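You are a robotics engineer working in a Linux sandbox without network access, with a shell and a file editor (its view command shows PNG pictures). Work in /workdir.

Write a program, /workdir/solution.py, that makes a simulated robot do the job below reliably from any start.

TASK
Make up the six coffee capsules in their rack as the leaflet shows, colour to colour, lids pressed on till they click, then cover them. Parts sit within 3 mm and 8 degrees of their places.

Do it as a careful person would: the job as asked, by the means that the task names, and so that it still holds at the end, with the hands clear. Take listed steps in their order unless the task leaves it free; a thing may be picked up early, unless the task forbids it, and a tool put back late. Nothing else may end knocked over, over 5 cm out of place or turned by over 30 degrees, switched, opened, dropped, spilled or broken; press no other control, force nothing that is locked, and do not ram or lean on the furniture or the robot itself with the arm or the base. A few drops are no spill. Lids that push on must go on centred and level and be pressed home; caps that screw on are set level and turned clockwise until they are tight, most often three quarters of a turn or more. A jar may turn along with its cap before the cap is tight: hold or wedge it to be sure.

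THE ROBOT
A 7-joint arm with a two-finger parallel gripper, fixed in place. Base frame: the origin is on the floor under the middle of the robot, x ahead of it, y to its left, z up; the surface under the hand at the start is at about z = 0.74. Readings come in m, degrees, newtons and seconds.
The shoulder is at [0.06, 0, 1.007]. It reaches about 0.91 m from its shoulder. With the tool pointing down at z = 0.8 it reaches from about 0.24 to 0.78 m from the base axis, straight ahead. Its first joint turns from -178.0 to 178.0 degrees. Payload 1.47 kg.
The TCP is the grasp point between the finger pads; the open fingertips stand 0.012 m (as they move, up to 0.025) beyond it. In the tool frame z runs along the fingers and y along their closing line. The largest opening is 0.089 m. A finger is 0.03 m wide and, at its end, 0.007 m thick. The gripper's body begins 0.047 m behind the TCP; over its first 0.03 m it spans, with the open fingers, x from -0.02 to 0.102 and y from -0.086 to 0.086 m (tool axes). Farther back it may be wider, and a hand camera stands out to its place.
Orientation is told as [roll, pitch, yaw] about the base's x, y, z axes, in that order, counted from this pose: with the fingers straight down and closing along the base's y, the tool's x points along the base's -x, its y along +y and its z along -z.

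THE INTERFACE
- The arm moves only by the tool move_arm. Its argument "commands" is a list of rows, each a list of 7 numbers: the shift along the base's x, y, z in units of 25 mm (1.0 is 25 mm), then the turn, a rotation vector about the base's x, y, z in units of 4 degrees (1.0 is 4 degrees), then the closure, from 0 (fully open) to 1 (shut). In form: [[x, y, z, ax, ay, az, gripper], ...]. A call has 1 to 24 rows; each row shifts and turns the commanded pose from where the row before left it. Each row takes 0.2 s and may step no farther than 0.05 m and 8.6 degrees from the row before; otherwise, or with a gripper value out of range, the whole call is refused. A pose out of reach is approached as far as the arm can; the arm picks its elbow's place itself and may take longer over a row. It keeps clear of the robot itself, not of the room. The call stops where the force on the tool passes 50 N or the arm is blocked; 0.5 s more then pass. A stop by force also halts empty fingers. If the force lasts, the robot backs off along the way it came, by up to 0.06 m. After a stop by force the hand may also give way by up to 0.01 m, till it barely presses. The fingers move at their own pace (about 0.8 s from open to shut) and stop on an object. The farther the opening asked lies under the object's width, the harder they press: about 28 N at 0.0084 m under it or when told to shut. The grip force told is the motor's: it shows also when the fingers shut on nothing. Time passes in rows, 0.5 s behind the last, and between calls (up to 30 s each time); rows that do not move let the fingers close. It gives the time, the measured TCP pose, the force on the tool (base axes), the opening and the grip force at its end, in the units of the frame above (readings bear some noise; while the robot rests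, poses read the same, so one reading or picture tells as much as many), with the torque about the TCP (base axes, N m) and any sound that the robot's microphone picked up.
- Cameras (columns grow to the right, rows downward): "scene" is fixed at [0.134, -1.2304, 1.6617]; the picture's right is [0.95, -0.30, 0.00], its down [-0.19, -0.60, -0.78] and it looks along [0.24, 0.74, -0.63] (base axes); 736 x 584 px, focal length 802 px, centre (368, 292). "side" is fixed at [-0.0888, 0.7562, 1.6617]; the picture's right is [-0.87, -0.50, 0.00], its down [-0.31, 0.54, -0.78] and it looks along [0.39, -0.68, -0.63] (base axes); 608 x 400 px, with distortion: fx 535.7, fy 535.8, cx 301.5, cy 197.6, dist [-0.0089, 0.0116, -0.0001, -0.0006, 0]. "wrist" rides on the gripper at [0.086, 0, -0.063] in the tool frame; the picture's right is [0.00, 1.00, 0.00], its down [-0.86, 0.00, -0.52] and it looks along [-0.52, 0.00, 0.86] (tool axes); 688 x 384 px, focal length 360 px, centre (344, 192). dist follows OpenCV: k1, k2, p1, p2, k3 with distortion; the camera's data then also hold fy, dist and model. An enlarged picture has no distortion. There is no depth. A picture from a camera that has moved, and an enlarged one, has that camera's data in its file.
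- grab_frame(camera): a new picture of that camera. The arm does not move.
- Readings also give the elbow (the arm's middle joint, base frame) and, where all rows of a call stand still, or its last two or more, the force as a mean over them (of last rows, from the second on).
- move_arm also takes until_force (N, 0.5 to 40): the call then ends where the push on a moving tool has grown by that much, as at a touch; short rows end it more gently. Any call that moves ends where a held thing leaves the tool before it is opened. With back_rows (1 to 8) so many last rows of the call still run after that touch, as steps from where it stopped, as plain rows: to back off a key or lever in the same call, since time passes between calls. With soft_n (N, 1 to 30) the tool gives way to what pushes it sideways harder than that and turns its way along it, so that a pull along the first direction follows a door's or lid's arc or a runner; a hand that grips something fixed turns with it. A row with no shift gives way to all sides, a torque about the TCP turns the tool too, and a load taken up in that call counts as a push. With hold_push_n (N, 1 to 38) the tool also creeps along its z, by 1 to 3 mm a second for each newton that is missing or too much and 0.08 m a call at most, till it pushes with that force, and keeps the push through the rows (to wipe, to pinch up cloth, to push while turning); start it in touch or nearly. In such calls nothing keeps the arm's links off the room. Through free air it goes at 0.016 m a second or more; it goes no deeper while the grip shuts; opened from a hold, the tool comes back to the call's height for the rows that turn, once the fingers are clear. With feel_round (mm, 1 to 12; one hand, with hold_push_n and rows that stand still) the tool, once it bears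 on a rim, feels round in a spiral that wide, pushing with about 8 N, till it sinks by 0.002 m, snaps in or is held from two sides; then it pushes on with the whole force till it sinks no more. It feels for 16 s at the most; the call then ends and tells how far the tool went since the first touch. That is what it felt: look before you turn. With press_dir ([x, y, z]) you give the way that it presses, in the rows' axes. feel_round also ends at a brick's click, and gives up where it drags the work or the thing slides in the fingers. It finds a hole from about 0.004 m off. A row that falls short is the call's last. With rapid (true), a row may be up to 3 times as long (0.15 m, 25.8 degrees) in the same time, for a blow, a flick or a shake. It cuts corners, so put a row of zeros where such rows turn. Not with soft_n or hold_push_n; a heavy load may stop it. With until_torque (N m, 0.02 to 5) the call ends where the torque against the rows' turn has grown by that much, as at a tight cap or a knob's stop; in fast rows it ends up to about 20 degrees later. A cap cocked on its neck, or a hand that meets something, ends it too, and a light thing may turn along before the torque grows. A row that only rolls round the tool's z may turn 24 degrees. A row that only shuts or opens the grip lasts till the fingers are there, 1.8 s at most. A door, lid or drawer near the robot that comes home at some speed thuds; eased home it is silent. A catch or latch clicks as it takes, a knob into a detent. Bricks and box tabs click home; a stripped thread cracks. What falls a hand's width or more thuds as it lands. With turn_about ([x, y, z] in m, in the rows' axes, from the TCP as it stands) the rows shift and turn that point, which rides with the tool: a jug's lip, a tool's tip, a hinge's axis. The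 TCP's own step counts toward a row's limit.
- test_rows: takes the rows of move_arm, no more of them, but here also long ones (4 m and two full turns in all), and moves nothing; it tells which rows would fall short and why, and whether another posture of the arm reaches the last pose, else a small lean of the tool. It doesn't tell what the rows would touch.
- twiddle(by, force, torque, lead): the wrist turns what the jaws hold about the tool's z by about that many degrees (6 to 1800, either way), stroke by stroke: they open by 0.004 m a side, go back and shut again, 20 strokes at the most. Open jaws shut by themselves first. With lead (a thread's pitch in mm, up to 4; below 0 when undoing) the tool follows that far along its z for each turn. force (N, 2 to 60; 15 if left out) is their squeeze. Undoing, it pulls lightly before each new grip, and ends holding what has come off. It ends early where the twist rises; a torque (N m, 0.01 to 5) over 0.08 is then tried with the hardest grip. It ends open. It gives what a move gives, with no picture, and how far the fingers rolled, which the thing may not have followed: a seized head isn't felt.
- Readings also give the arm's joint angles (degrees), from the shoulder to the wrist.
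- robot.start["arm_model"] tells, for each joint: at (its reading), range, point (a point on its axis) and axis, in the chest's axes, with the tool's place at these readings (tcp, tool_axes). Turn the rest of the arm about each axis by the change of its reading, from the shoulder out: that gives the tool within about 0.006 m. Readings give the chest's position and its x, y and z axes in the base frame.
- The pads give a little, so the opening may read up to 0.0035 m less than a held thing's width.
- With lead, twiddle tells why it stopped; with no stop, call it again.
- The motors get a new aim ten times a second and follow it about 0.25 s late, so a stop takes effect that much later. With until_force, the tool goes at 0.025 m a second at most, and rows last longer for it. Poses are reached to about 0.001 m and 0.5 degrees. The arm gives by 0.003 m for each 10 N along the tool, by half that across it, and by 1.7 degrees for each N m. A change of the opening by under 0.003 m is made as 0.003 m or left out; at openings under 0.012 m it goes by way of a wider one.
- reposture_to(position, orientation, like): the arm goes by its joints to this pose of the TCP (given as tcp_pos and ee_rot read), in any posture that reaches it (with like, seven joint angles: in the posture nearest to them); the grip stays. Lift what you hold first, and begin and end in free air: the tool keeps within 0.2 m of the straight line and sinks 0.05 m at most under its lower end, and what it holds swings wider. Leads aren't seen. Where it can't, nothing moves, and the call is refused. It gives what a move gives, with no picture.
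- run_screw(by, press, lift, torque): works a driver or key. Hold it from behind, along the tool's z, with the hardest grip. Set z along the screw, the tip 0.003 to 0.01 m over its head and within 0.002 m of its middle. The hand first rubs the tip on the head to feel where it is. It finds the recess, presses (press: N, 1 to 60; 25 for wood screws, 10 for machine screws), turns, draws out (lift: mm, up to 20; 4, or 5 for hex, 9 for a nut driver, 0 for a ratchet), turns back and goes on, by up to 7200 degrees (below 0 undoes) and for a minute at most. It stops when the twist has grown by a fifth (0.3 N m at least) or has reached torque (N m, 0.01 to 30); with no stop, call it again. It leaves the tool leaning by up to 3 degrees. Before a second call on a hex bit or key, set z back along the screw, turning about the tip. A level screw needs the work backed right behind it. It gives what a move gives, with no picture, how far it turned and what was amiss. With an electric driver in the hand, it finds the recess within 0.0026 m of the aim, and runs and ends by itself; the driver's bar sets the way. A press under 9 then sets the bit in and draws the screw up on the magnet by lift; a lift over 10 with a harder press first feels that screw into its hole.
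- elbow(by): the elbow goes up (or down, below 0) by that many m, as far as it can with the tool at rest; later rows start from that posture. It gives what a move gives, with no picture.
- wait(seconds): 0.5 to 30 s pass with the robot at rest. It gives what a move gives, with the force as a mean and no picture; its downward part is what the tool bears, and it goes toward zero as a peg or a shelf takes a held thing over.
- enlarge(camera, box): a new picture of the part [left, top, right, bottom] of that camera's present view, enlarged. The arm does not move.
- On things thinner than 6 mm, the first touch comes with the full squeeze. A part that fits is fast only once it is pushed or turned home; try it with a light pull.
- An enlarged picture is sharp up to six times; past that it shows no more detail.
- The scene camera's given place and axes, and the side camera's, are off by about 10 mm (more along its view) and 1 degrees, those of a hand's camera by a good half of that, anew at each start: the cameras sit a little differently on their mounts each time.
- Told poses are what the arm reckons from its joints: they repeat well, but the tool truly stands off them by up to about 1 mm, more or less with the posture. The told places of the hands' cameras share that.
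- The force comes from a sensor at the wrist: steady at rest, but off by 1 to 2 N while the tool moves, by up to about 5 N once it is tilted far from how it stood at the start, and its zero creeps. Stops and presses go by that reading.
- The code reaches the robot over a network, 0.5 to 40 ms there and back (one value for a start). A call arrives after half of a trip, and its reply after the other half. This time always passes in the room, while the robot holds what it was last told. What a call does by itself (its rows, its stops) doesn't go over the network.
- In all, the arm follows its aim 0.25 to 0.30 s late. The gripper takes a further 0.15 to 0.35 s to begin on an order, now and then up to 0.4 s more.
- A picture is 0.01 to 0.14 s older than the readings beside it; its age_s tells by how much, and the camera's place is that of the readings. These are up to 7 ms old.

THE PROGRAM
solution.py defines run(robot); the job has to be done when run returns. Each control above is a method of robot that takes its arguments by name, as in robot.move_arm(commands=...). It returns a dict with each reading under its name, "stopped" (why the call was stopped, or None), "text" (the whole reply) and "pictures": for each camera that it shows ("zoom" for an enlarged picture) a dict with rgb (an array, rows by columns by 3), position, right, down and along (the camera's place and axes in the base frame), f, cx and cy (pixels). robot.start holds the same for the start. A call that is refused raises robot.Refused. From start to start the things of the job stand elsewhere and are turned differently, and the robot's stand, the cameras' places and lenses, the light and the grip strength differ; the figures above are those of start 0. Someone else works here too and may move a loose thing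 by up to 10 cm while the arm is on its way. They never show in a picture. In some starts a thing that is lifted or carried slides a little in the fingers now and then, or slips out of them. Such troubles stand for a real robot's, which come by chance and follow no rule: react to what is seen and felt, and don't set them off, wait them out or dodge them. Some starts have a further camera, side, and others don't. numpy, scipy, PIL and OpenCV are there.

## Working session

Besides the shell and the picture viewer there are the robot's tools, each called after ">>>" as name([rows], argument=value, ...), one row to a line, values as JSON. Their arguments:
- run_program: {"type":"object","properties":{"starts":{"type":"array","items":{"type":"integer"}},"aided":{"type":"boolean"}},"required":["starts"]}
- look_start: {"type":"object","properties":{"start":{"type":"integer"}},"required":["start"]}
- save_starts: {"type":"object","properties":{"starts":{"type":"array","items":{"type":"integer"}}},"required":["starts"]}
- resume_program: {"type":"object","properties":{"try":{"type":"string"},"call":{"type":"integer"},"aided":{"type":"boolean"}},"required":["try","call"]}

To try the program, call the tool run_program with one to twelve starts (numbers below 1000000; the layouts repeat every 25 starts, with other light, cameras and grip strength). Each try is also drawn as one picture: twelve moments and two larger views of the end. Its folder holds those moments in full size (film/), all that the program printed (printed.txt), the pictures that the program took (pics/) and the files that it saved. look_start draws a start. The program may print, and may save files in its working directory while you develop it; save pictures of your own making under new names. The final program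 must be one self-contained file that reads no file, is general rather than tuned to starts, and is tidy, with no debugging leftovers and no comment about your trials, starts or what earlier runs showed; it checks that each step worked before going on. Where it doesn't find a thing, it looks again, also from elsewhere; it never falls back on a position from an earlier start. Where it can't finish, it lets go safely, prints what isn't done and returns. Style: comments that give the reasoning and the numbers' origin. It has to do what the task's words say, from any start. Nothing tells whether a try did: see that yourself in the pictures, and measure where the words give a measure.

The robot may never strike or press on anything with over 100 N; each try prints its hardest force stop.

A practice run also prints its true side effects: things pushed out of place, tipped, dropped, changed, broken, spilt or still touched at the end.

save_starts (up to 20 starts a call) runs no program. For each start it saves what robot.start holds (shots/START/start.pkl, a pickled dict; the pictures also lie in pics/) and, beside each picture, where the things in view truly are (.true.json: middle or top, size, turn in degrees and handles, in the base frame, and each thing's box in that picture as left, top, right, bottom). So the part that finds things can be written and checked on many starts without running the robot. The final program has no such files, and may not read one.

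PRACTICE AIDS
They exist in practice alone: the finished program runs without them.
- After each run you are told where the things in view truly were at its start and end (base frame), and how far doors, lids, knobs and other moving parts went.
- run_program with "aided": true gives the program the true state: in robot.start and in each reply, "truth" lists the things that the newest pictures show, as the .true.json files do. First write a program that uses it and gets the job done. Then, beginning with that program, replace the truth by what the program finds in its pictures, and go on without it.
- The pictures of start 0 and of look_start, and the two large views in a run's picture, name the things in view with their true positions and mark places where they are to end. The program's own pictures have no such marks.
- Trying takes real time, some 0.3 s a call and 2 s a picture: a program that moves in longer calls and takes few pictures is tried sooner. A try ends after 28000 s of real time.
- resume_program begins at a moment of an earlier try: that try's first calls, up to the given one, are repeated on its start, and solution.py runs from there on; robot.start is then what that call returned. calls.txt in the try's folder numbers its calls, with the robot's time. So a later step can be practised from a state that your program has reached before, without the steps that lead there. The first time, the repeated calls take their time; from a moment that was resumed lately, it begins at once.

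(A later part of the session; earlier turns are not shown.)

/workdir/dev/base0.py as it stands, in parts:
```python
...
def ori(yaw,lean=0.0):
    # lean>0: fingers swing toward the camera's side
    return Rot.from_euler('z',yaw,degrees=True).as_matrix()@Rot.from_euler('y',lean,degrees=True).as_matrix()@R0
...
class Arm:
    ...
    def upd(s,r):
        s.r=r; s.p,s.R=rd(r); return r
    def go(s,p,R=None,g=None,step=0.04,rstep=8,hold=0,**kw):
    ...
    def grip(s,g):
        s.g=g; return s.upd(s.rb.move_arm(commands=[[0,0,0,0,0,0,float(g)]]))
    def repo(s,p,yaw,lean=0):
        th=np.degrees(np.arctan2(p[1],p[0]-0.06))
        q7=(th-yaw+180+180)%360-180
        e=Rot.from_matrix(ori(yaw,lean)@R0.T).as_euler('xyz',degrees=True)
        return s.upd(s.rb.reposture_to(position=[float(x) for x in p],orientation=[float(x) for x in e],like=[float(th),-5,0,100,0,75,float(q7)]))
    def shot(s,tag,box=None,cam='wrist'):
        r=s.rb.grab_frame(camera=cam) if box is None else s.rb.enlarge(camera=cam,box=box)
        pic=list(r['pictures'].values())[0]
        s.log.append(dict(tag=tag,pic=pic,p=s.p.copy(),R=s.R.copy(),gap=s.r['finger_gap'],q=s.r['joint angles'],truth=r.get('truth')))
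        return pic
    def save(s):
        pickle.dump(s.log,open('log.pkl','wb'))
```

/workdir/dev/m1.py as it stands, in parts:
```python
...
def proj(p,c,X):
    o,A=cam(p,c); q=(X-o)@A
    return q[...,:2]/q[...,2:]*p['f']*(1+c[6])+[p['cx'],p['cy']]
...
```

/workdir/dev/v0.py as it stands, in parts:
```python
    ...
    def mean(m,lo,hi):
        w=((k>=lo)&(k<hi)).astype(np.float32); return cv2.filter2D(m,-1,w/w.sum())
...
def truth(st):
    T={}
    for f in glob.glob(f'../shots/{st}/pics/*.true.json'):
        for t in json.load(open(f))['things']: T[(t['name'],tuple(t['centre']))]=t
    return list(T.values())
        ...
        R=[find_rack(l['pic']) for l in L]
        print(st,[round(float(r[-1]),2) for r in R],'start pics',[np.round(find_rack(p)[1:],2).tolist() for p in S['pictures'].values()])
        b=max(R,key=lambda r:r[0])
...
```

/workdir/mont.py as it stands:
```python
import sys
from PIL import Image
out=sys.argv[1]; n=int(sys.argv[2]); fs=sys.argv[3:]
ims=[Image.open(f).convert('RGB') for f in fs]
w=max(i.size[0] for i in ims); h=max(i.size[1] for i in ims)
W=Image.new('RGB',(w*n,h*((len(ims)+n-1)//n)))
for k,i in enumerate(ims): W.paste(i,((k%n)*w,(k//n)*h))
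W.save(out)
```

View /tmp/a.png

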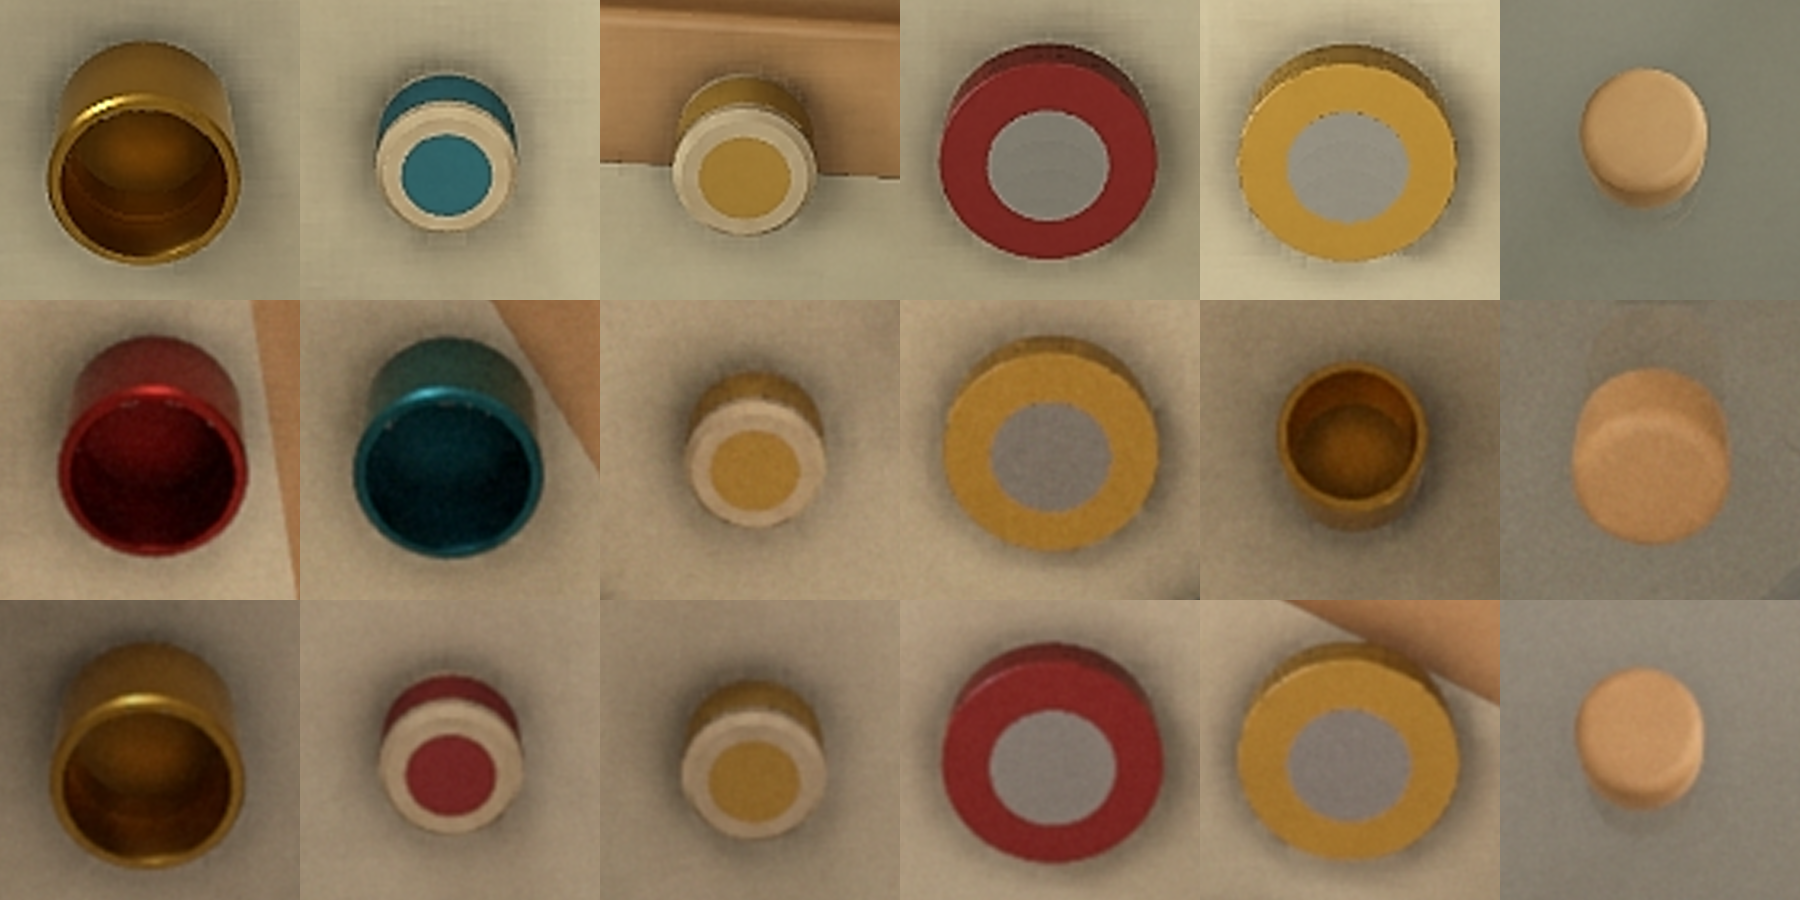

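```bash
cd /workdir/dev; cat > m2.py <<'E'
from v0 import *
C=pickle.load(open('cal.pkl','rb'))
S=pickle.load(open('../shots/0/start.pkl','rb'))['pictures']
L=pickle.load(open('../runs/003_start0/log.pkl','rb'))
def corners(v):
    x,y,yaw,w,l,a=v; n=np.array([np.cos(yaw),np.sin(yaw),0]); t=np.array([-n[1],n[0],0]); up=n*np.cos(a)+[0,0,np.sin(a)]
    o=np.array([x,y,0.742]); return np.array([o+t*w/2,o-t*w/2,o+t*w/2+up*l,o-t*w/2+up*l])
z=np.zeros(7)
def f(v):
    P=corners(v)
    return np.r_[(proj(S['scene'],z,P)+v[0]*0-[[433,240],[557,374],[513,102],[667,212]]).ravel()*.3,(proj(L[2]['pic'],C[0][1],P[:2])-[[355,307],[118,192]]).ravel(),(proj(L[3]['pic'],C[0][1],P[:1])-[[281,234]]).ravel(),(proj(S['side'],z,P[[0,2,3]])-[[206,218],[142,121],[227,54]]).ravel()*.3]
s=least_squares(f,[.66,-.2,0,.35,.25,1.0]); print(s.x.round(3),np.degrees(s.x[5]),s.fun.round(1))
# hand outline seen by the scene camera
E
python3 m2.py; cut -d'|' -f2,3,8 ../runs/005_start6/out.txt | sed -n '1,23p' | cut -c1-150
cat > ex4.py <<'E'
def run(robot):
    a=Arm(robot); out=open('out.txt','w')
    c=np.array([0.40,-0.33,0.9])
    a.repo(c,90-17.6)
    sc=robot.start['pictures']['scene']
    def zoom():
        q=np.array([sc['right'],sc['down'],sc['along']])@(a.p+[0,0,0.08]-sc['position']); u,v=q[:2]/q[2]*sc['f']+[368,292]
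        a.shot('hand',box=[int(u-130),int(v-104),int(u+130),int(v+104)],cam='scene')
    a.grip(0.45); zoom()
    a.go(c,ori(180-17.6)); zoom()
    # does the commanded pose persist?  small corrections
    for k in range(3):
        goal=c+np.array([0.03*k,0.05,-0.04]); R=ori(170+10*k)
        for j in range(5):
            r=a.go(goal,R); print(k,j,((a.p-goal)*1e3).round(1),Rot.from_matrix(a.R@R.T).as_rotvec(degrees=True).round(1),r['t'],file=out)
        for j in range(2):
            r=a.grip(0.45); print(k,'still',((a.p-goal)*1e3).round(1),Rot.from_matrix(a.R@R.T).as_rotvec(degrees=True).round(1),r['t'],file=out)
    for j in range(10):
        r=a.upd(robot.move_arm(commands=[[0,0,0.2*(-1)**j,0,0,0,0.45]])); print('updown',((a.p-goal)*1e3).round(1),Rot.from_matrix(a.R@R.T).as_rotvec(degrees=True).round(1),file=out)
    for j in range(8):
        r=a.upd(robot.move_arm(commands=[[0.008,0,0,0,0,0,0.45]])); print('0.2mm x',((a.p-goal)*1e3).round(1),Rot.from_matrix(a.R@R.T).as_rotvec(degrees=True).round(1),file=out)
    r=robot.test_rows(commands=[[20,0,0,0,0,0,0.45]]); print(r,file=out)
    a.save()
E
cat base0.py ex4.py > ../solution.py
```

```text
[ 0.686 -0.249  0.117  0.422  0.306  1.127] 64.58845104748384 [ 2.   1.1  2.4  2.7 -0.2 -0.1  1.1  2.4  1.   0.3  1.4  0.5  0.1 -0.6
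 -0.5 -0.1  0.4 -1.8  0.9 -1.7]
 tcp_pos: [0.4634, 0.3877, 0.9497] | ee_rot: [0.2, 0.2, 135.0] | joint angles: [45.1, 18.0, -1.3, 96.7, 0.2, 65.4, 88.8] 
 tcp_pos: [0.4651, 0.387, 0.8802] | ee_rot: [0.1, 0.1, 105.1] | joint angles: [48.0, 22.2, -4.9, 102.6, 2.1, 55.4, 117.2] 
 tcp_pos: [0.4635, 0.3862, 0.8804] | ee_rot: [-0.2, -0.1, 165.1] | joint angles: [39.9, 21.7, 4.3, 103.4, -1.7, 54.8, 59.8] 
 tcp_pos: [0.465, 0.3878, 0.8695] | ee_rot: [-0.2, -0.1, -134.9] | joint angles: [31.8, 23.6, 13.5, 103.1, -6.4, 54.2, 2.8] 
 tcp_pos: [0.4637, 0.3865, 0.8802] | ee_rot: [0.1, 0.0, -75.0] | joint angles: [23.4, 23.4, 23.2, 103.0, -11.0, 55.7, -53.9] 
 tcp_pos: [0.4635, 0.3879, 0.88] | ee_rot: [0.1, -0.1, -14.9] | joint angles: [15.0, 25.5, 33.2, 102.6, -16.4, 56.6, -110.3] 
 tcp_pos: [0.464, 0.3863, 0.9004] | ee_rot: [-0.2, 15.3, -45.2] | joint angles: [9.6, 25.3, 33.4, 100.5, 1.8, 59.4, -95.1] 
 tcp_pos: [0.675, 0.1289, 0.9005] | ee_rot: [-0.1, 35.2, -168.1] | joint angles: [11.0, 18.4, 0.8, 121.1, -0.5, 5.3, 0.2] 
 tcp_pos: [0.4925, 0.1214, 0.8706] | ee_rot: [0.2, -0.1, 75.7] | joint angles: [7.5, 3.7, 8.2, 129.6, -0.4, 46.9, 120.2] 
 tcp_pos: [0.616, 0.2506, 0.8712] | ee_rot: [0.1, -0.1, 84.2] | joint angles: [16.0, 32.5, 10.5, 88.8, -6.4, 59.3, 123.9] 
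 tcp_pos: [0.4123, 0.2335, 0.8708] | ee_rot: [-0.1, 0.0, 93.7] | joint angles: [18.0, -1.1, 15.6, 135.3, 0.4, 45.7, 119.6] 
 tcp_pos: [0.3212, 0.2492, 0.8695] | ee_rot: [0.2, 0.4, 103.5] | joint angles: [22.6, -13.0, 21.2, 147.2, 6.2, 45.5, 115.4] 
 tcp_pos: [0.3522, 0.509, 0.871] | ee_rot: [0.2, 0.0, 120.2] | joint angles: [37.4, 30.7, 27.6, 95.1, -16.0, 58.4, 130.0] 
 tcp_pos: [0.2562, 0.4021, 0.8699] | ee_rot: [0.0, -0.1, 124.2] | joint angles: [31.9, 4.0, 32.3, 130.1, -2.9, 46.5, 121.9] 
 tcp_pos: [0.2239, 0.3511, 0.8703] | ee_rot: [0.1, 0.0, 124.6] | joint angles: [31.7, -8.7, 33.2, 142.2, 6.8, 45.4, 115.1] 
 tcp_pos: [0.2638, 0.4656, 0.8703] | ee_rot: [-0.2, -0.2, 6.4] | joint angles: [69.3, 13.8, -3.0, 116.4, 0.6, 49.8, -120.4] 
 tcp_pos: [0.3014, 0.5684, 0.8708] | ee_rot: [0.0, 0.2, 6.9] | joint angles: [68.5, 33.8, -2.0, 86.1, 1.5, 60.2, -120.9] 
 tcp_pos: [0.3156, 0.7059, 0.9001] | ee_rot: [-0.2, 34.9, -110.0] | joint angles: [73.6, 39.3, -4.1, 87.2, 6.7, 18.7, -4.6] 
 tcp_pos: [0.2478, 0.5721, 0.8998] | ee_rot: [0.1, 35.0, -108.4] | joint angles: [75.8, 14.5, -3.6, 126.9, 4.0, 3.7, -2.9] 
 tcp_pos: [0.2263, 0.6294, 0.9002] | ee_rot: [0.0, 35.0, -104.8] | joint angles: [79.4, 22.1, -3.8, 115.4, 6.4, 7.6, -5.0] 
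 tcp_pos: [0.1056, 0.4656, 0.8697] | ee_rot: [-0.1, -0.3, 24.3] | joint angles: [83.2, 6.9, 1.3, 125.7, -0.6, 47.3, -119.4] 
 tcp_pos: [0.115, 0.5961, 0.8701] | ee_rot: [-0.1, -0.2, 24.7] | joint angles: [87.5, 30.0, -3.3, 92.4, 1.8, 57.7, -121.1] 
 tcp_pos: [0.0765, 0.6161, 0.9] | ee_rot: [-0.1, 34.7, -91.6] | joint angles: [89.8, 16.7, -1.2, 123.4, 1.8, 5.2, -1.3] 
```

>>> run_program(starts=[0], aided=true)

```text
start 0: the program ran to its end; ended at 36 s after 45 calls; force stops 0; side effects: none; picture: runs/006_start0/film.png
truly, at the start (base frame, m): red capsule cup middle [0.425, 0.173, 0.753], turned 86.0 degrees; red coffee pad middle [0.322, 0.054, 0.749], turned 12.0 degrees; red capsule cup middle [0.569, -0.007, 0.753], turned 32.0 degrees; red coffee pad middle [0.628, 0.064, 0.749], turned -147.0 degrees; gold capsule cup middle [0.438, 0.031, 0.753], turned -86.0 degrees; gold coffee pad middle [0.227, -0.245, 0.749], turned 164.0 degrees; gold capsule cup middle [0.287, -0.09, 0.753], turned -67.0 degrees; gold coffee pad middle [0.356, 0.109, 0.749], turned -95.0 degrees; teal capsule cup middle [0.503, 0.159, 0.753], turned -46.0 degrees; teal coffee pad middle [0.397, 0.275, 0.749], turned -163.0 degrees; teal capsule cup middle [0.593, -0.192, 0.753], turned 50.0 degrees; teal coffee pad middle [0.377, -0.012, 0.749], turned -59.0 degrees; clear cover middle [0.536, -0.569, 0.769], turned 87.0 degrees; red capsule lid middle [0.431, -0.394, 0.745], turned 23.0 degrees; red capsule lid middle [0.306, -0.398, 0.745], turned 90.0 degrees; gold capsule lid middle [0.308, -0.487, 0.745], turned -178.0 degrees
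truly, at the end (base frame, m): red capsule cup middle [0.425, 0.173, 0.753], turned 86.0 degrees; red coffee pad middle [0.322, 0.054, 0.749], turned 12.0 degrees; red capsule cup middle [0.569, -0.007, 0.753], turned 32.0 degrees; red coffee pad middle [0.628, 0.064, 0.749], turned -147.0 degrees; gold capsule cup middle [0.438, 0.031, 0.753], turned -86.0 degrees; gold coffee pad middle [0.227, -0.245, 0.749], turned 164.0 degrees; gold capsule cup middle [0.287, -0.09, 0.753], turned -67.0 degrees; gold coffee pad middle [0.356, 0.109, 0.749], turned -95.0 degrees; teal capsule cup middle [0.503, 0.159, 0.753], turned -46.0 degrees; teal coffee pad middle [0.397, 0.275, 0.749], turned -163.0 degrees; teal capsule cup middle [0.593, -0.192, 0.753], turned 50.0 degrees; teal coffee pad middle [0.377, -0.012, 0.749], turned -59.0 degrees; clear cover middle [0.536, -0.569, 0.769], turned 87.0 degrees; red capsule lid middle [0.431, -0.394, 0.745], turned 23.0 degrees; red capsule lid middle [0.306, -0.398, 0.745], turned 90.0 degrees; gold capsule lid middle [0.308, -0.487, 0.745], turned -178.0 degrees
```

```bash
cd /workdir; cut -c1-400 runs/006_start0/out.txt; python3 mont.py /tmp/a.png 2 runs/006_start0/pics/*zoom.png
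```

```text
0 0 [0.  0.1 0.9] [-0.1  0.  -0.3] 7.3
0 1 [-0.2  0.7 -0.7] [-0.1  0.   0.2] 8.0
0 2 [ 0.6 -1.   0.7] [-0.1  0.   0.2] 8.8
0 3 [-0.3  0.3 -0.7] [ 0.4 -0.1 -0.3] 9.5
0 4 [-0.4 -0.5  0.6] [-0.1  0.   0.2] 10.3
0 still [-0.3 -0.2  0.5] [-0.1  0.   0.2] 11.0
0 still [-0.3 -0.2  0.4] [-0.1  0.   0.2] 11.8
1 0 [ 0.5  0.9 -1. ] [ 0.   0.1 -0.1] 12.7
1 1 [-0.2 -0.9  0.9] [-0.1  0.  -0.2] 13.4
1 2 [0.2 0.4 0. ] [-0.1 -0.   0.3] 14.2
1 3 [-0.5 -0.8 -0.2] [ 0.4 -0.1 -0.2] 14.9
1 4 [ 0.2  0.3 -0.2] [-0.1  0.  -0.2] 15.7
1 still [ 0.1  0.1 -0.1] [-0.1  0.  -0.2] 16.4
1 still [ 0.1  0.1 -0.2] [-0.1  0.  -0.2] 17.2
2 0 [0.  0.5 0.3] [-0.   0.1  0.5] 18.1
2 1 [0.1 0.4 0.3] [ 0.   0.  -0.1] 18.8
2 2 [-0.2 -0.9  0.2] [ 0.   0.  -0.1] 19.6
2 3 [ 0.   0.1 -0.9] [ 0.   0.  -0.1] 20.3
2 4 [-0.1  0.   0.2] [ 0.   0.  -0.1] 21.1
2 still [-0.1  0.   0.2] [ 0.   0.  -0.1] 21.8
2 still [-0.1  0.   0.2] [ 0.   0.  -0.1] 22.6
updown [-0.1  0.3  5.5] [ 0.   0.  -0.1]
updown [0.2 0.1 0.8] [ 0.   0.  -0.1]
updown [-0.1  0.1  5.2] [ 0.   0.  -0.1]
updown [ 0.2 -0.1  0.6] [ 0.   0.  -0.1]
updown [0.  0.2 5.7] [ 0.   0.  -0.1]
updown [ 0.1 -0.1 -0.1] [ 0.   0.  -0.1]
updown [-0.2  0.2  5.4] [ 0.   0.  -0.1]
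updown [-0.1  0.   0.7] [ 0.   0.  -0.1]
updown [0.3 0.2 5.4] [ 0.   0.  -0.1]
updown [0.1 0.2 0.3] [ 0.   0.  -0.1]
0.2mm x [0.1 0.2 0.5] [ 0.   0.  -0.1]
0.2mm x [0.1 0.2 0.5] [ 0.   0.  -0.1]
0.2mm x [ 0.9 -0.2  0.4] [ 0.   0.  -0.1]
0.2mm x [ 0.8 -0.2  0.3] [ 0.   0.  -0.1]
0.2mm x [ 0.8 -0.2  0.4] [ 0.   0.  -0.1]
0.2mm x [ 0.9 -0.2  0.3] [ 0.   0.  -0.1]
0.2mm x [ 0.9 -0.2  0.3] [ 0.   0.  -0.1]
0.2mm x [2.3 0.5 0.3] [ 0.   0.  -0.1]
{'stopped': None, 'text': 'would fall short: row 1 (row 1: the arm is stretched; short by 0.242 m and 0.0 degrees; no clear posture reaches the last pose from here)', 'would fall short': 'row 1 (row 1: the arm is stretched; short by 0.242 m and 0.0 degrees; no clear posture reaches the last pose from here)', 'truth': [{'name': 'red capsule cup', 'centre': [0.425, 0.173, 0.753], 'size': [0.033, 0.0
```

View /tmp/a.png

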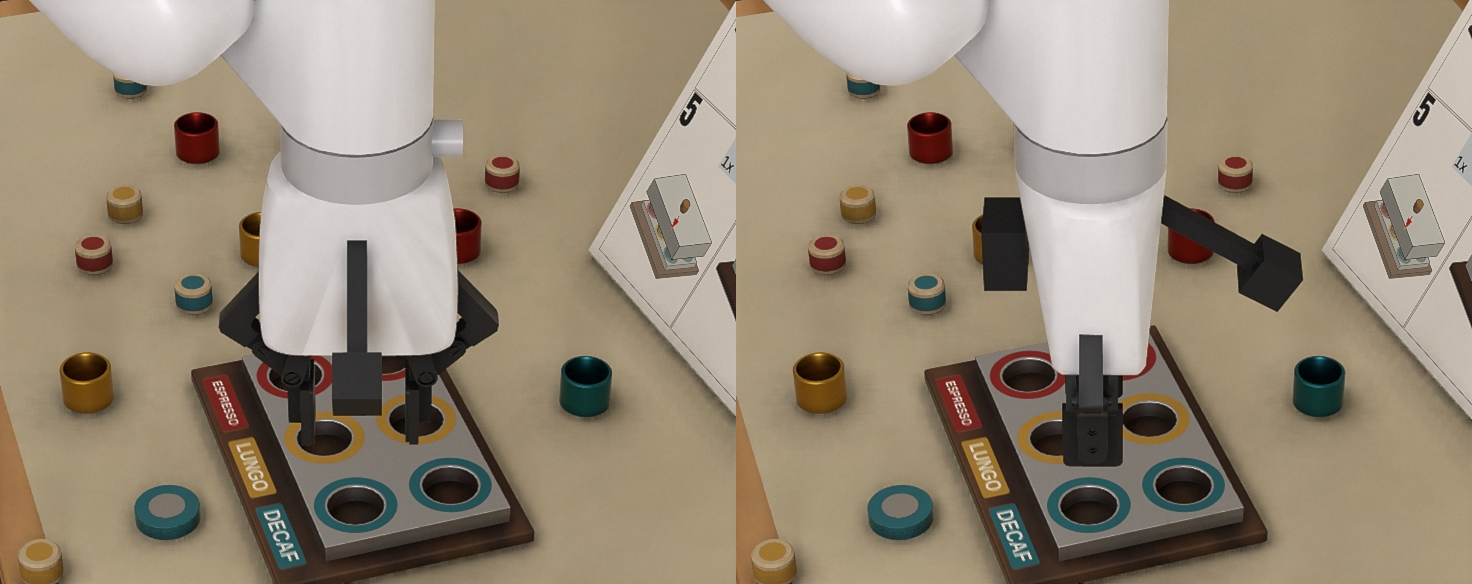

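```bash
cd /workdir/dev
cat > p1_head.py <<'E'
"""Make up six coffee capsules in their rack, then put the cover over them.

The order is the leaflet's: all cups, all pads, all lids, the cover. Everything
is found with the wrist camera, whose mount is first calibrated on the rack's
printed rings. Each part is looked at before it is taken, measured again in the
fingers above its place, set down by feel and checked afterwards.

Lengths are in metres, angles in degrees unless a name says otherwise.
"""
from dataclasses import dataclass
from functools import cached_property

import cv2
import numpy as np
from scipy.ndimage import gaussian_filter1d, map_coordinates
from scipy.optimize import least_squares
from scipy.spatial.transform import Rotation

# ---------------------------------------------------------------------------
# The things of the job. Sizes are measured in calibrated close-up pictures.
# ---------------------------------------------------------------------------

COLOURS = ("red", "gold", "teal")
NOMINAL_TABLE = 0.74            # from the robot's description; a touch refines it


@dataclass(frozen=True)
class Kind:
    """A round part. Its frame has the origin under its foot and z along its axis."""
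    name: str
    radius: float
    height: float
    painted: tuple              # the coloured stretch of its wall, from and to
    disc: float                 # radius of the disc on its top, 0 for none
    tips: float                 # how far above its foot the fingertips end


# A cup sinks 12 mm into the rack, so the fingers stay above that. A pad has to
# enter its cup before the fingers meet the rim. A lid is held as low as can be.
CUP = Kind("cup", 0.0165, 0.026, (0.0, 0.026), 0.0, 0.0145)
PAD = Kind("pad", 0.0125, 0.019, (0.003, 0.014), 0.0078, 0.009)
LID = Kind("lid", 0.020, 0.010, (0.0, 0.010), 0.011, 0.002)

# The rack's frame: origin in the middle of the metal block's top, y along the
# three colours, the labels toward -x.
HOLES = np.array([[x, y, 0.0] for y in (-0.066, 0.0, 0.066) for x in (-0.030, 0.030)])
RING_RADIUS = 0.0251
BLOCK_HALF = (0.0575, 0.0955)
BLOCK_TOP = 0.0222              # above the table
HOLE_DEPTH = 0.012              # the holes end on the wooden base
BASE_X, BASE_HALF_Y = (-0.089, 0.069), 0.107

# The cover's frame: origin in the middle of its lower rim, y along its length.
COVER_HALF = (0.0625, 0.1005)
COVER_HEIGHT = 0.036
KNOB_RADIUS, KNOB_TOP = 0.011, 0.058

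# The leaflet's frame: origin in the middle of its foot, x away from the reader.
LEAFLET_HALF, LEAFLET_LENGTH, LEAFLET_SLOPE = 0.21, 0.30, np.radians(65)

UP = np.array([0.0, 0.0, 1.0])


def turn(axis, degrees):
    return Rotation.from_euler(axis, degrees, degrees=True).as_matrix()


def heading(vector):
    return float(np.degrees(np.arctan2(vector[1], vector[0])))


def wrap(degrees, period=360.0):
    return (degrees + period / 2) % period - period / 2


def ramp(values, low, high):
    return np.clip((values - low) / (high - low), 0.0, 1.0)


def circle(count):
    """Level unit vectors, evenly spread."""
    angles = (np.arange(count) + 0.5) * 2 * np.pi / count
    return np.column_stack([np.cos(angles), np.sin(angles), np.zeros(count)])


def lattice(xs, ys, zs):
    return np.stack(np.meshgrid(xs, ys, zs, indexing="ij"), -1).reshape(-1, 3)


@dataclass(frozen=True, eq=False)
class Pose:
    """A frame: its origin, and its axes as columns."""
    origin: np.ndarray
    axes: np.ndarray

    @staticmethod
    def level(x, y, z, yaw=0.0):
        return Pose(np.array([x, y, z], float), turn("z", yaw))

    @property
    def yaw(self):
        return heading(self.axes[:, 0])

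    @property
    def tilt(self):
        return float(np.degrees(np.arccos(np.clip(self.axes[2, 2], -1, 1))))

    def out(self, points):
        """From this frame to the one it stands in."""
        return np.asarray(points) @ self.axes.T + self.origin

    def into(self, points):
        return (np.asarray(points) - self.origin) @ self.axes

    def __matmul__(self, inner):
        return Pose(self.out(inner.origin), self.axes @ inner.axes)

    def inverse(self):
        return Pose(self.into(np.zeros(3)), self.axes.T)

    def nudged(self, change):
        """Shifted and turned (radians) along its own axes."""
        return self @ Pose(np.asarray(change[:3]), Rotation.from_rotvec(change[3:6]).as_matrix())


E
cat > p2_vision.py <<'E'
# ---------------------------------------------------------------------------
# Pictures
# ---------------------------------------------------------------------------

BEIGE = np.array([172.0, 157.0, 124.0])     # the table top, until its tint is measured


class View:
    """A wrist picture with the camera's corrected pose and its colour maps.

    Colours are judged as log ratios against the table top, which takes out the
    exposure and the colour cast. In (warm, yellow) the paints lie at about red
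    (0.85, -0.1), gold (0.2, 0.6), teal (-0.7, -0.25); the knob at (0.16, 0.2);
    paper, metal and the clear cover between (-0.03, -0.05) and (-0.06, -0.15).
    """

    def __init__(self, picture, mount=np.zeros(6), tint=BEIGE):
        self.picture = picture
        told = np.column_stack([picture["right"], picture["down"], picture["along"]])
        self.told = Pose(np.array(picture["position"], float), Rotation.from_matrix(told).as_matrix())
        self.camera = self.told.nudged(mount)
        self.rgb = np.asarray(picture["rgb"], np.float32)
        self.tint = np.asarray(tint, np.float32)
        self.focal = picture["f"]
        self.centre = np.array([picture["cx"], picture["cy"]])
        self.size = np.array(self.rgb.shape[1::-1])

    def project(self, points, camera=None):
        local = (camera or self.camera).into(points)
        return local[..., :2] / np.maximum(local[..., 2:], 1e-3) * self.focal + self.centre

    def on_plane(self, pixel, z):
        """Where a pixel's ray meets the level plane at z; None if it never does."""
        ray = self.camera.axes @ np.append((pixel - self.centre) / self.focal, 1.0)
        return self.camera.origin + ray * (z - self.camera.origin[2]) / ray[2] if ray[2] < -0.1 else None

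    def contains(self, pixels, margin=1.0):
        return ((pixels > margin) & (pixels < self.size - margin)).all(-1)

    def pixels_per_metre(self, point):
        return self.focal / max(self.camera.into(point)[2], 0.02)

    @staticmethod
    def sample(image, pixels):
        if image.ndim == 3:
            return np.stack([View.sample(image[..., k], pixels) for k in range(3)], -1)
        return map_coordinates(image, [pixels[..., 1] - 0.5, pixels[..., 0] - 0.5], order=1, mode="nearest")

    def read(self, image, points):
        """A map's values at those of the points that are in the picture."""
        pixels = self.project(points)
        return self.sample(image, pixels[self.contains(pixels)])

    def tones(self, blur):
        """Warmth, yellowness and lightness, all zero on the bare table."""
        # The offset of 5 % keeps the grain of dark pixels from looking coloured.
        logs = np.log(cv2.GaussianBlur(self.rgb, (0, 0), blur) / self.tint + 0.05)
        warm, yellow, light = logs[..., 0] - logs[..., 1], logs[..., 1] - logs[..., 2], logs[..., 1]
        table = (np.hypot(warm, yellow) < 0.04) & (light > -0.5)
        return warm, yellow, light - (np.median(light[table]) if table.mean() > 0.02 else 0.0)

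    @cached_property
    def paint(self):
        """For each colour, from 0 to 1, how surely a pixel shows it."""
        warm, yellow, _ = self.tones(0.5)
        return {"red": ramp(warm - np.maximum(yellow, 0), 0.22, 0.42),
                "gold": ramp(yellow - 0.4 * np.abs(warm), 0.19, 0.35),
                "teal": ramp(-warm - 0.3 * np.abs(yellow), 0.12, 0.28)}

    @cached_property
    def stuff(self):
        """The same for the pale materials, whose tints need more smoothing."""
        warm, yellow, light = self.tones(1.2)
        grey = ramp(-(warm + yellow), 0.03, 0.08) * ramp(warm, -0.25, -0.15)
        return {"table": ramp(np.hypot(warm, yellow), 0.06, 0.03) * ramp(light, -0.5, -0.3),
                "wood": ramp(np.hypot(warm - 0.18, yellow - 0.22), 0.16, 0.08) * ramp(light, -0.8, -0.6),
                "clear": grey * ramp(light, -0.9, -0.7),
                "paper": grey * ramp(light, -0.25, -0.05)}


# ---------------------------------------------------------------------------
# Fitting outlines to edges
# ---------------------------------------------------------------------------

@dataclass
class Outline:
    """Points of a thing's frame at which a map should fall from 1 to 0."""
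    points: np.ndarray
    tangents: np.ndarray
    inner: np.ndarray           # for each point, one on the side where the map is 1

    @staticmethod
    def join(pieces):
        return Outline(*(np.vstack([np.broadcast_to(piece[k], piece[0].shape) for piece in pieces])
                         for k in range(3)))

    def only(self, keep):
        return Outline(self.points[keep], self.tangents[keep], self.inner[keep])

    def in_picture(self, view, pose):
        """Its pixels, and the unit normals there that point away from the inner side."""
        pixels = view.project(pose.out(self.points))
        along = view.project(pose.out(self.points + 1e-4 * self.tangents)) - pixels
        normals = along[:, ::-1] * [1, -1] / np.linalg.norm(along, axis=1, keepdims=True).clip(1e-9)
        side = ((pixels - view.project(pose.out(self.inner))) * normals).sum(1)
        return pixels, normals * np.where(side < 0, -1.0, 1.0)[:, None]


def find_edges(view, image, pose, outline, reach):
    """Search across an outline for its edges: (points, edge pixels, normals).

    The map picks the right edge; the plain colour step beside it gives its place
    to a fraction of a pixel, free of the map's thresholds.
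    """
    pixels, normals = outline.in_picture(view, pose)
    span = max(reach * view.pixels_per_metre(pose.origin), 2.0) + 2.0
    steps = np.arange(-span, span + 0.01, 0.5)
    lines = pixels[:, None] + normals[:, None] * steps[:, None]
    fall = -gaussian_filter1d(view.sample(image, lines), 2.0, axis=1, order=1, mode="nearest")
    best = (fall * (1 - 0.5 * (steps / span) ** 2))[:, 4:-4].argmax(1) + 4
    rows = np.arange(len(best))
    found = (fall[rows, best] > 0.06) & view.contains(lines[rows, best], 2.5)

    colours = view.sample(view.rgb, lines)
    step = colours[rows, best - 4] - colours[rows, best + 4]
    slope = -gaussian_filter1d((colours * step[:, None]).sum(-1), 1.4, axis=1, order=1, mode="nearest")
    peak = np.where(np.abs(np.arange(len(steps)) - best[:, None]) <= 3, slope, -np.inf).argmax(1)
    left, middle, right = (slope[rows, peak + k] for k in (-1, 0, 1))
    shift = np.clip(0.5 * (left - right) / np.minimum(left - 2 * middle + right, -1e-6), -1, 1)
    edges = pixels + normals * (steps[peak] + 0.5 * shift)[:, None]
    return outline.points[found], edges[found], normals[found]


def fit_pose(view, pose, outlines, slack, reaches):
    """Move a pose until its outlines lie on the picture's edges.

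    outlines(view, pose) lists (map, Outline) pairs. slack tells how far the pose
    may be off along and about (radians) its own axes; zero holds that freedom.
    reaches are the search widths, coarse to fine. Gives the pose and the share
    of the outline that ended within a pixel of an edge.
    """
    slack = np.asarray(slack, float)
    basis = np.diag(slack)[slack > 0]
    first, state, share = pose, np.zeros(len(basis)), 0.0
    for reach in reaches:
        pairs = outlines(view, pose)
        found = [find_edges(view, image, pose, outline, reach) for image, outline in pairs]
        points, edges, normals = (np.vstack(column) for column in zip(*found))
        if len(points) < 8:
            return pose, 0.0

        def misses(trial):
            return ((view.project(first.nudged(trial @ basis).out(points)) - edges) * normals).sum(1)

        # Gauss-Newton; an edge counts for less the farther off it is.
        tolerated = max(0.25 * reach * view.pixels_per_metre(pose.origin), 0.6)
        for _ in range(4):
            miss = misses(state)
            slopes = np.column_stack([(misses(state + 0.01 * unit) - miss) / 0.01 for unit in np.eye(len(state))])
            weighted = slopes.T / (1 + (miss / tolerated) ** 2)
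            state = state - np.linalg.solve(weighted @ slopes + np.eye(len(state)), weighted @ miss + state)
        pose = first.nudged(state @ basis)
        visible = sum(view.contains(view.project(pose.out(outline.points))).sum() for _, outline in pairs)
        share = (np.abs(misses(state)) < 1.0).sum() / max(visible, 1)
    return pose, share


def contrast(view, pose, pairs, offset=0.0015):
    """How fully the maps are 1 just inside the outlines and 0 just outside: 1 at best."""
    steps = []
    for image, outline in pairs:
        pixels, normals = outline.in_picture(view, pose)
        across = normals * max(offset * view.pixels_per_metre(pose.origin), 1.5)
        step = view.sample(image, pixels - across) - view.sample(image, pixels + across)
        steps.append(step * view.contains(pixels))
    return float(np.concatenate(steps).mean())


def round_outline(kind, eye):
    """The edges of a part's paint, as seen from the point eye of its frame."""
    out = circle(40)
    round_about = np.cross(UP, out)
    wall_seen = out @ eye > kind.radius
    low, high = kind.painted
    pieces = []
    for z, end_seen in ((low, eye[2] < 0), (high, eye[2] > kind.height)):
        rim = out * kind.radius + UP * z
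        if kind is PAD:         # a band between plain ends
            keep = out @ eye > kind.radius + 0.25 * np.hypot(*eye[:2])
            pieces.append((rim[keep], round_about[keep], out[keep] * kind.radius + UP * (low + high) / 2))
        else:                   # painted all over, so only the silhouette shows
            keep = wall_seen != end_seen
            pieces.append((rim[keep], round_about[keep], UP * kind.height / 2))
    away = np.hypot(*eye[:2])
    if away > 0.4 * abs(eye[2]):
        grazing = np.degrees(np.arccos(min(kind.radius / away, 1.0)))
        heights = np.arange(low + 0.002, high - 0.001, 0.004)[:, None]
        for side in (-1, 1):
            flank = turn("z", heading(eye) + side * grazing)[:, 0] * kind.radius
            pieces.append((flank + UP * heights, UP, UP * heights))
    if kind.disc and eye[2] > kind.height + 0.25 * away:
        top = UP * kind.height
        pieces.append((out * kind.disc + top, round_about, out * kind.disc * (0.5 if kind is PAD else 1.5) + top))
    return Outline.join(pieces)


def part_outlines(kind, colour):
    return lambda view, pose: [(view.paint[colour], round_outline(kind, pose.into(view.camera.origin)))]


@dataclass(eq=False)
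class Part:
    kind: Kind
    colour: str
    pose: Pose
    score: float = 1.0

    @property
    def middle(self):
        return self.pose.out(UP * self.kind.height / 2)

    def __str__(self):
        return f"{self.colour} {self.kind.name}"


def paint_blobs(view, colour, table):
    """The centres of those patches of a colour whose size suits a part."""
    _, _, stats, centres = cv2.connectedComponentsWithStats((view.paint[colour] > 0.5).astype(np.uint8))
    for area, centre in zip(stats[1:, cv2.CC_STAT_AREA], centres[1:] + 0.5):
        point = view.on_plane(centre, table + 0.012)
        # From half a pad's disc up to two lids.
        if point is not None and area >= 12 and 6e-5 < area / view.pixels_per_metre(point) ** 2 < 3e-3:
            yield centre


def find_parts(view, table, wanted):
    """The parts that stand upright on the table, at the points that wanted() allows."""
    guesses = []
    for colour in COLOURS:
        for centre in paint_blobs(view, colour, table):
            if not wanted(view.on_plane(centre, table + 0.012)):
                continue
            # A pad's patch is either its disc or its band.
            for kind, z in ((CUP, 0.014), (LID, 0.006), (PAD, PAD.height), (PAD, 0.0)):
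                outlines = part_outlines(kind, colour)
                pose = Pose.level(*view.on_plane(centre, table + z)[:2], table)
                pose, _ = fit_pose(view, pose, outlines, (0.01, 0.01, 0, 0, 0, 0), (0.007, 0.003, 0.0015))
                guesses.append(Part(kind, colour, pose, contrast(view, pose, outlines(view, pose))))
    return strongest([part for part in guesses if part.score > 0.55])


def strongest(parts):
    """Of parts that claim the same spot, only the best fitting one."""
    kept = []
    for part in sorted(parts, key=lambda part: -part.score):
        if all(np.linalg.norm((part.middle - other.middle)[:2]) > 0.022 for other in kept):
            kept.append(part)
    return kept


E
cat > t_parts.py <<'E'
exec(open('p1_head.py').read()+open('p2_vision.py').read())
import pickle, time, sys
from v0 import truth
C=pickle.load(open('cal.pkl','rb'))
TINT={0:[176,164,134],1:[176,163,130],2:[172,147,107],3:[160,144,107],4:[179,168,138],5:[175,164,134],6:[174,151,118],7:[178,156,124],8:[175,157,120],9:[176,158,126],10:[163,142,117],11:[161,156,126]}
if __name__=='__main__':
  for st in range(12):
    x,c=C[st]; T=truth(st); rack=Pose.level(*x[:3],np.degrees(x[3]))
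    wanted=lambda p: np.hypot(p[0]-.06,p[1])<0.95 and not (abs(rack.into(p)[1])<0.107 and -0.089<rack.into(p)[0]<0.069)
    for run in ('003','005'):
        L=pickle.load(open(f'../runs/{run}_start{st}/log.pkl','rb')); t0=time.time()
        err=[];sc=[];other=[];seen={};wrong=[]
        for l in L:
            v=View(l['pic'],c[:6],TINT[st])
            for p in find_parts(v,0.74,wanted):
                t=min(T,key=lambda t:np.linalg.norm(p.middle[:2]-t['centre'][:2])); d=np.linalg.norm(p.middle[:2]-t['centre'][:2])
                if d<0.02:
                    n=t['name'].split()
                    if (n[0],n[-1])==(p.colour,p.kind.name):
                        seen[id(t)]=max(seen.get(id(t),0),p.score); sc.append(p.score)
                        if run=='003' or np.linalg.norm(p.middle-v.camera.origin)<0.25: err.append(d)
                    else: wrong.append((t['name'],str(p),round(p.score,2)))
                else: other.append(p)
        other=strongest(other)
        print(st,run,len(seen),'minbest %.2f'%min(seen.values()),'err',(np.percentile(err,[50,95,100])*1e3).round(1),'wrong',wrong,[(str(p),round(p.score,2)) for p in other][3:],'%.1fs/pic'%((time.time()-t0)/len(L)))
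E
python3 t_parts.py
```

```text
0 003 15 minbest 0.83 err [2.4 3.6 4. ] wrong [] [] 0.2s/pic
0 005 15 minbest 0.85 err [1.1 1.7 1.8] wrong [] [] 0.1s/pic
1 003 15 minbest 0.65 err [ 3.7 10.1 12.3] wrong [] [] 0.2s/pic
1 005 15 minbest 0.62 err [0.8 2.1 2.7] wrong [] [] 0.1s/pic
2 003 14 minbest 0.56 err [3.2 4.4 5.3] wrong [] [] 0.2s/pic
2 005 15 minbest 0.89 err [6.  7.3 7.4] wrong [] [] 0.1s/pic
3 003 15 minbest 0.63 err [1.8 5.4 6.5] wrong [] [] 0.2s/pic
3 005 15 minbest 0.82 err [1.2 1.8 2.8] wrong [] [] 0.1s/pic
4 003 15 minbest 0.59 err [2.2 3.9 4.4] wrong [] [] 0.2s/pic
4 005 15 minbest 0.76 err [0.9 1.8 2.7] wrong [] [] 0.1s/pic
5 003 15 minbest 0.67 err [2.1 4.6 5.1] wrong [('gold capsule lid', 'gold cup', 0.73)] [] 0.2s/pic
5 005 15 minbest 0.80 err [0.7 1.5 1.8] wrong [] [] 0.1s/pic
6 003 15 minbest 0.59 err [2.3 6.3 7.2] wrong [('gold capsule lid', 'gold cup', 0.93)] [] 0.2s/pic
6 005 15 minbest 0.69 err [1.  1.7 1.7] wrong [] [] 0.1s/pic
7 003 15 minbest 0.69 err [2.6 4.7 5.9] wrong [] [] 0.2s/pic
7 005 15 minbest 0.76 err [0.8 1.7 2.1] wrong [] [] 0.1s/pic
8 003 14 minbest 0.59 err [1.6 2.2 2.2] wrong [] [] 0.2s/pic
8 005 15 minbest 0.63 err [1.4 2.2 2.8] wrong [] [] 0.1s/pic
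9 003 15 minbest 0.60 err [ 3.4  7.7 10.3] wrong [('red capsule lid', 'red cup', 0.81)] [] 0.2s/pic
9 005 15 minbest 0.82 err [0.9 2.2 2.7] wrong [] [] 0.1s/pic
10 003 15 minbest 0.59 err [3.2 5.2 5.4] wrong [('gold capsule lid', 'gold cup', 0.88)] [] 0.2s/pic
10 005 15 minbest 0.83 err [1.3 2.2 2.5] wrong [] [] 0.1s/pic
11 003 15 minbest 0.84 err [1.2 3.3 4. ] wrong [] [] 0.2s/pic
11 005 15 minbest 0.66 err [1.1 2.1 2.6] wrong [] [] 0.1s/pic
```

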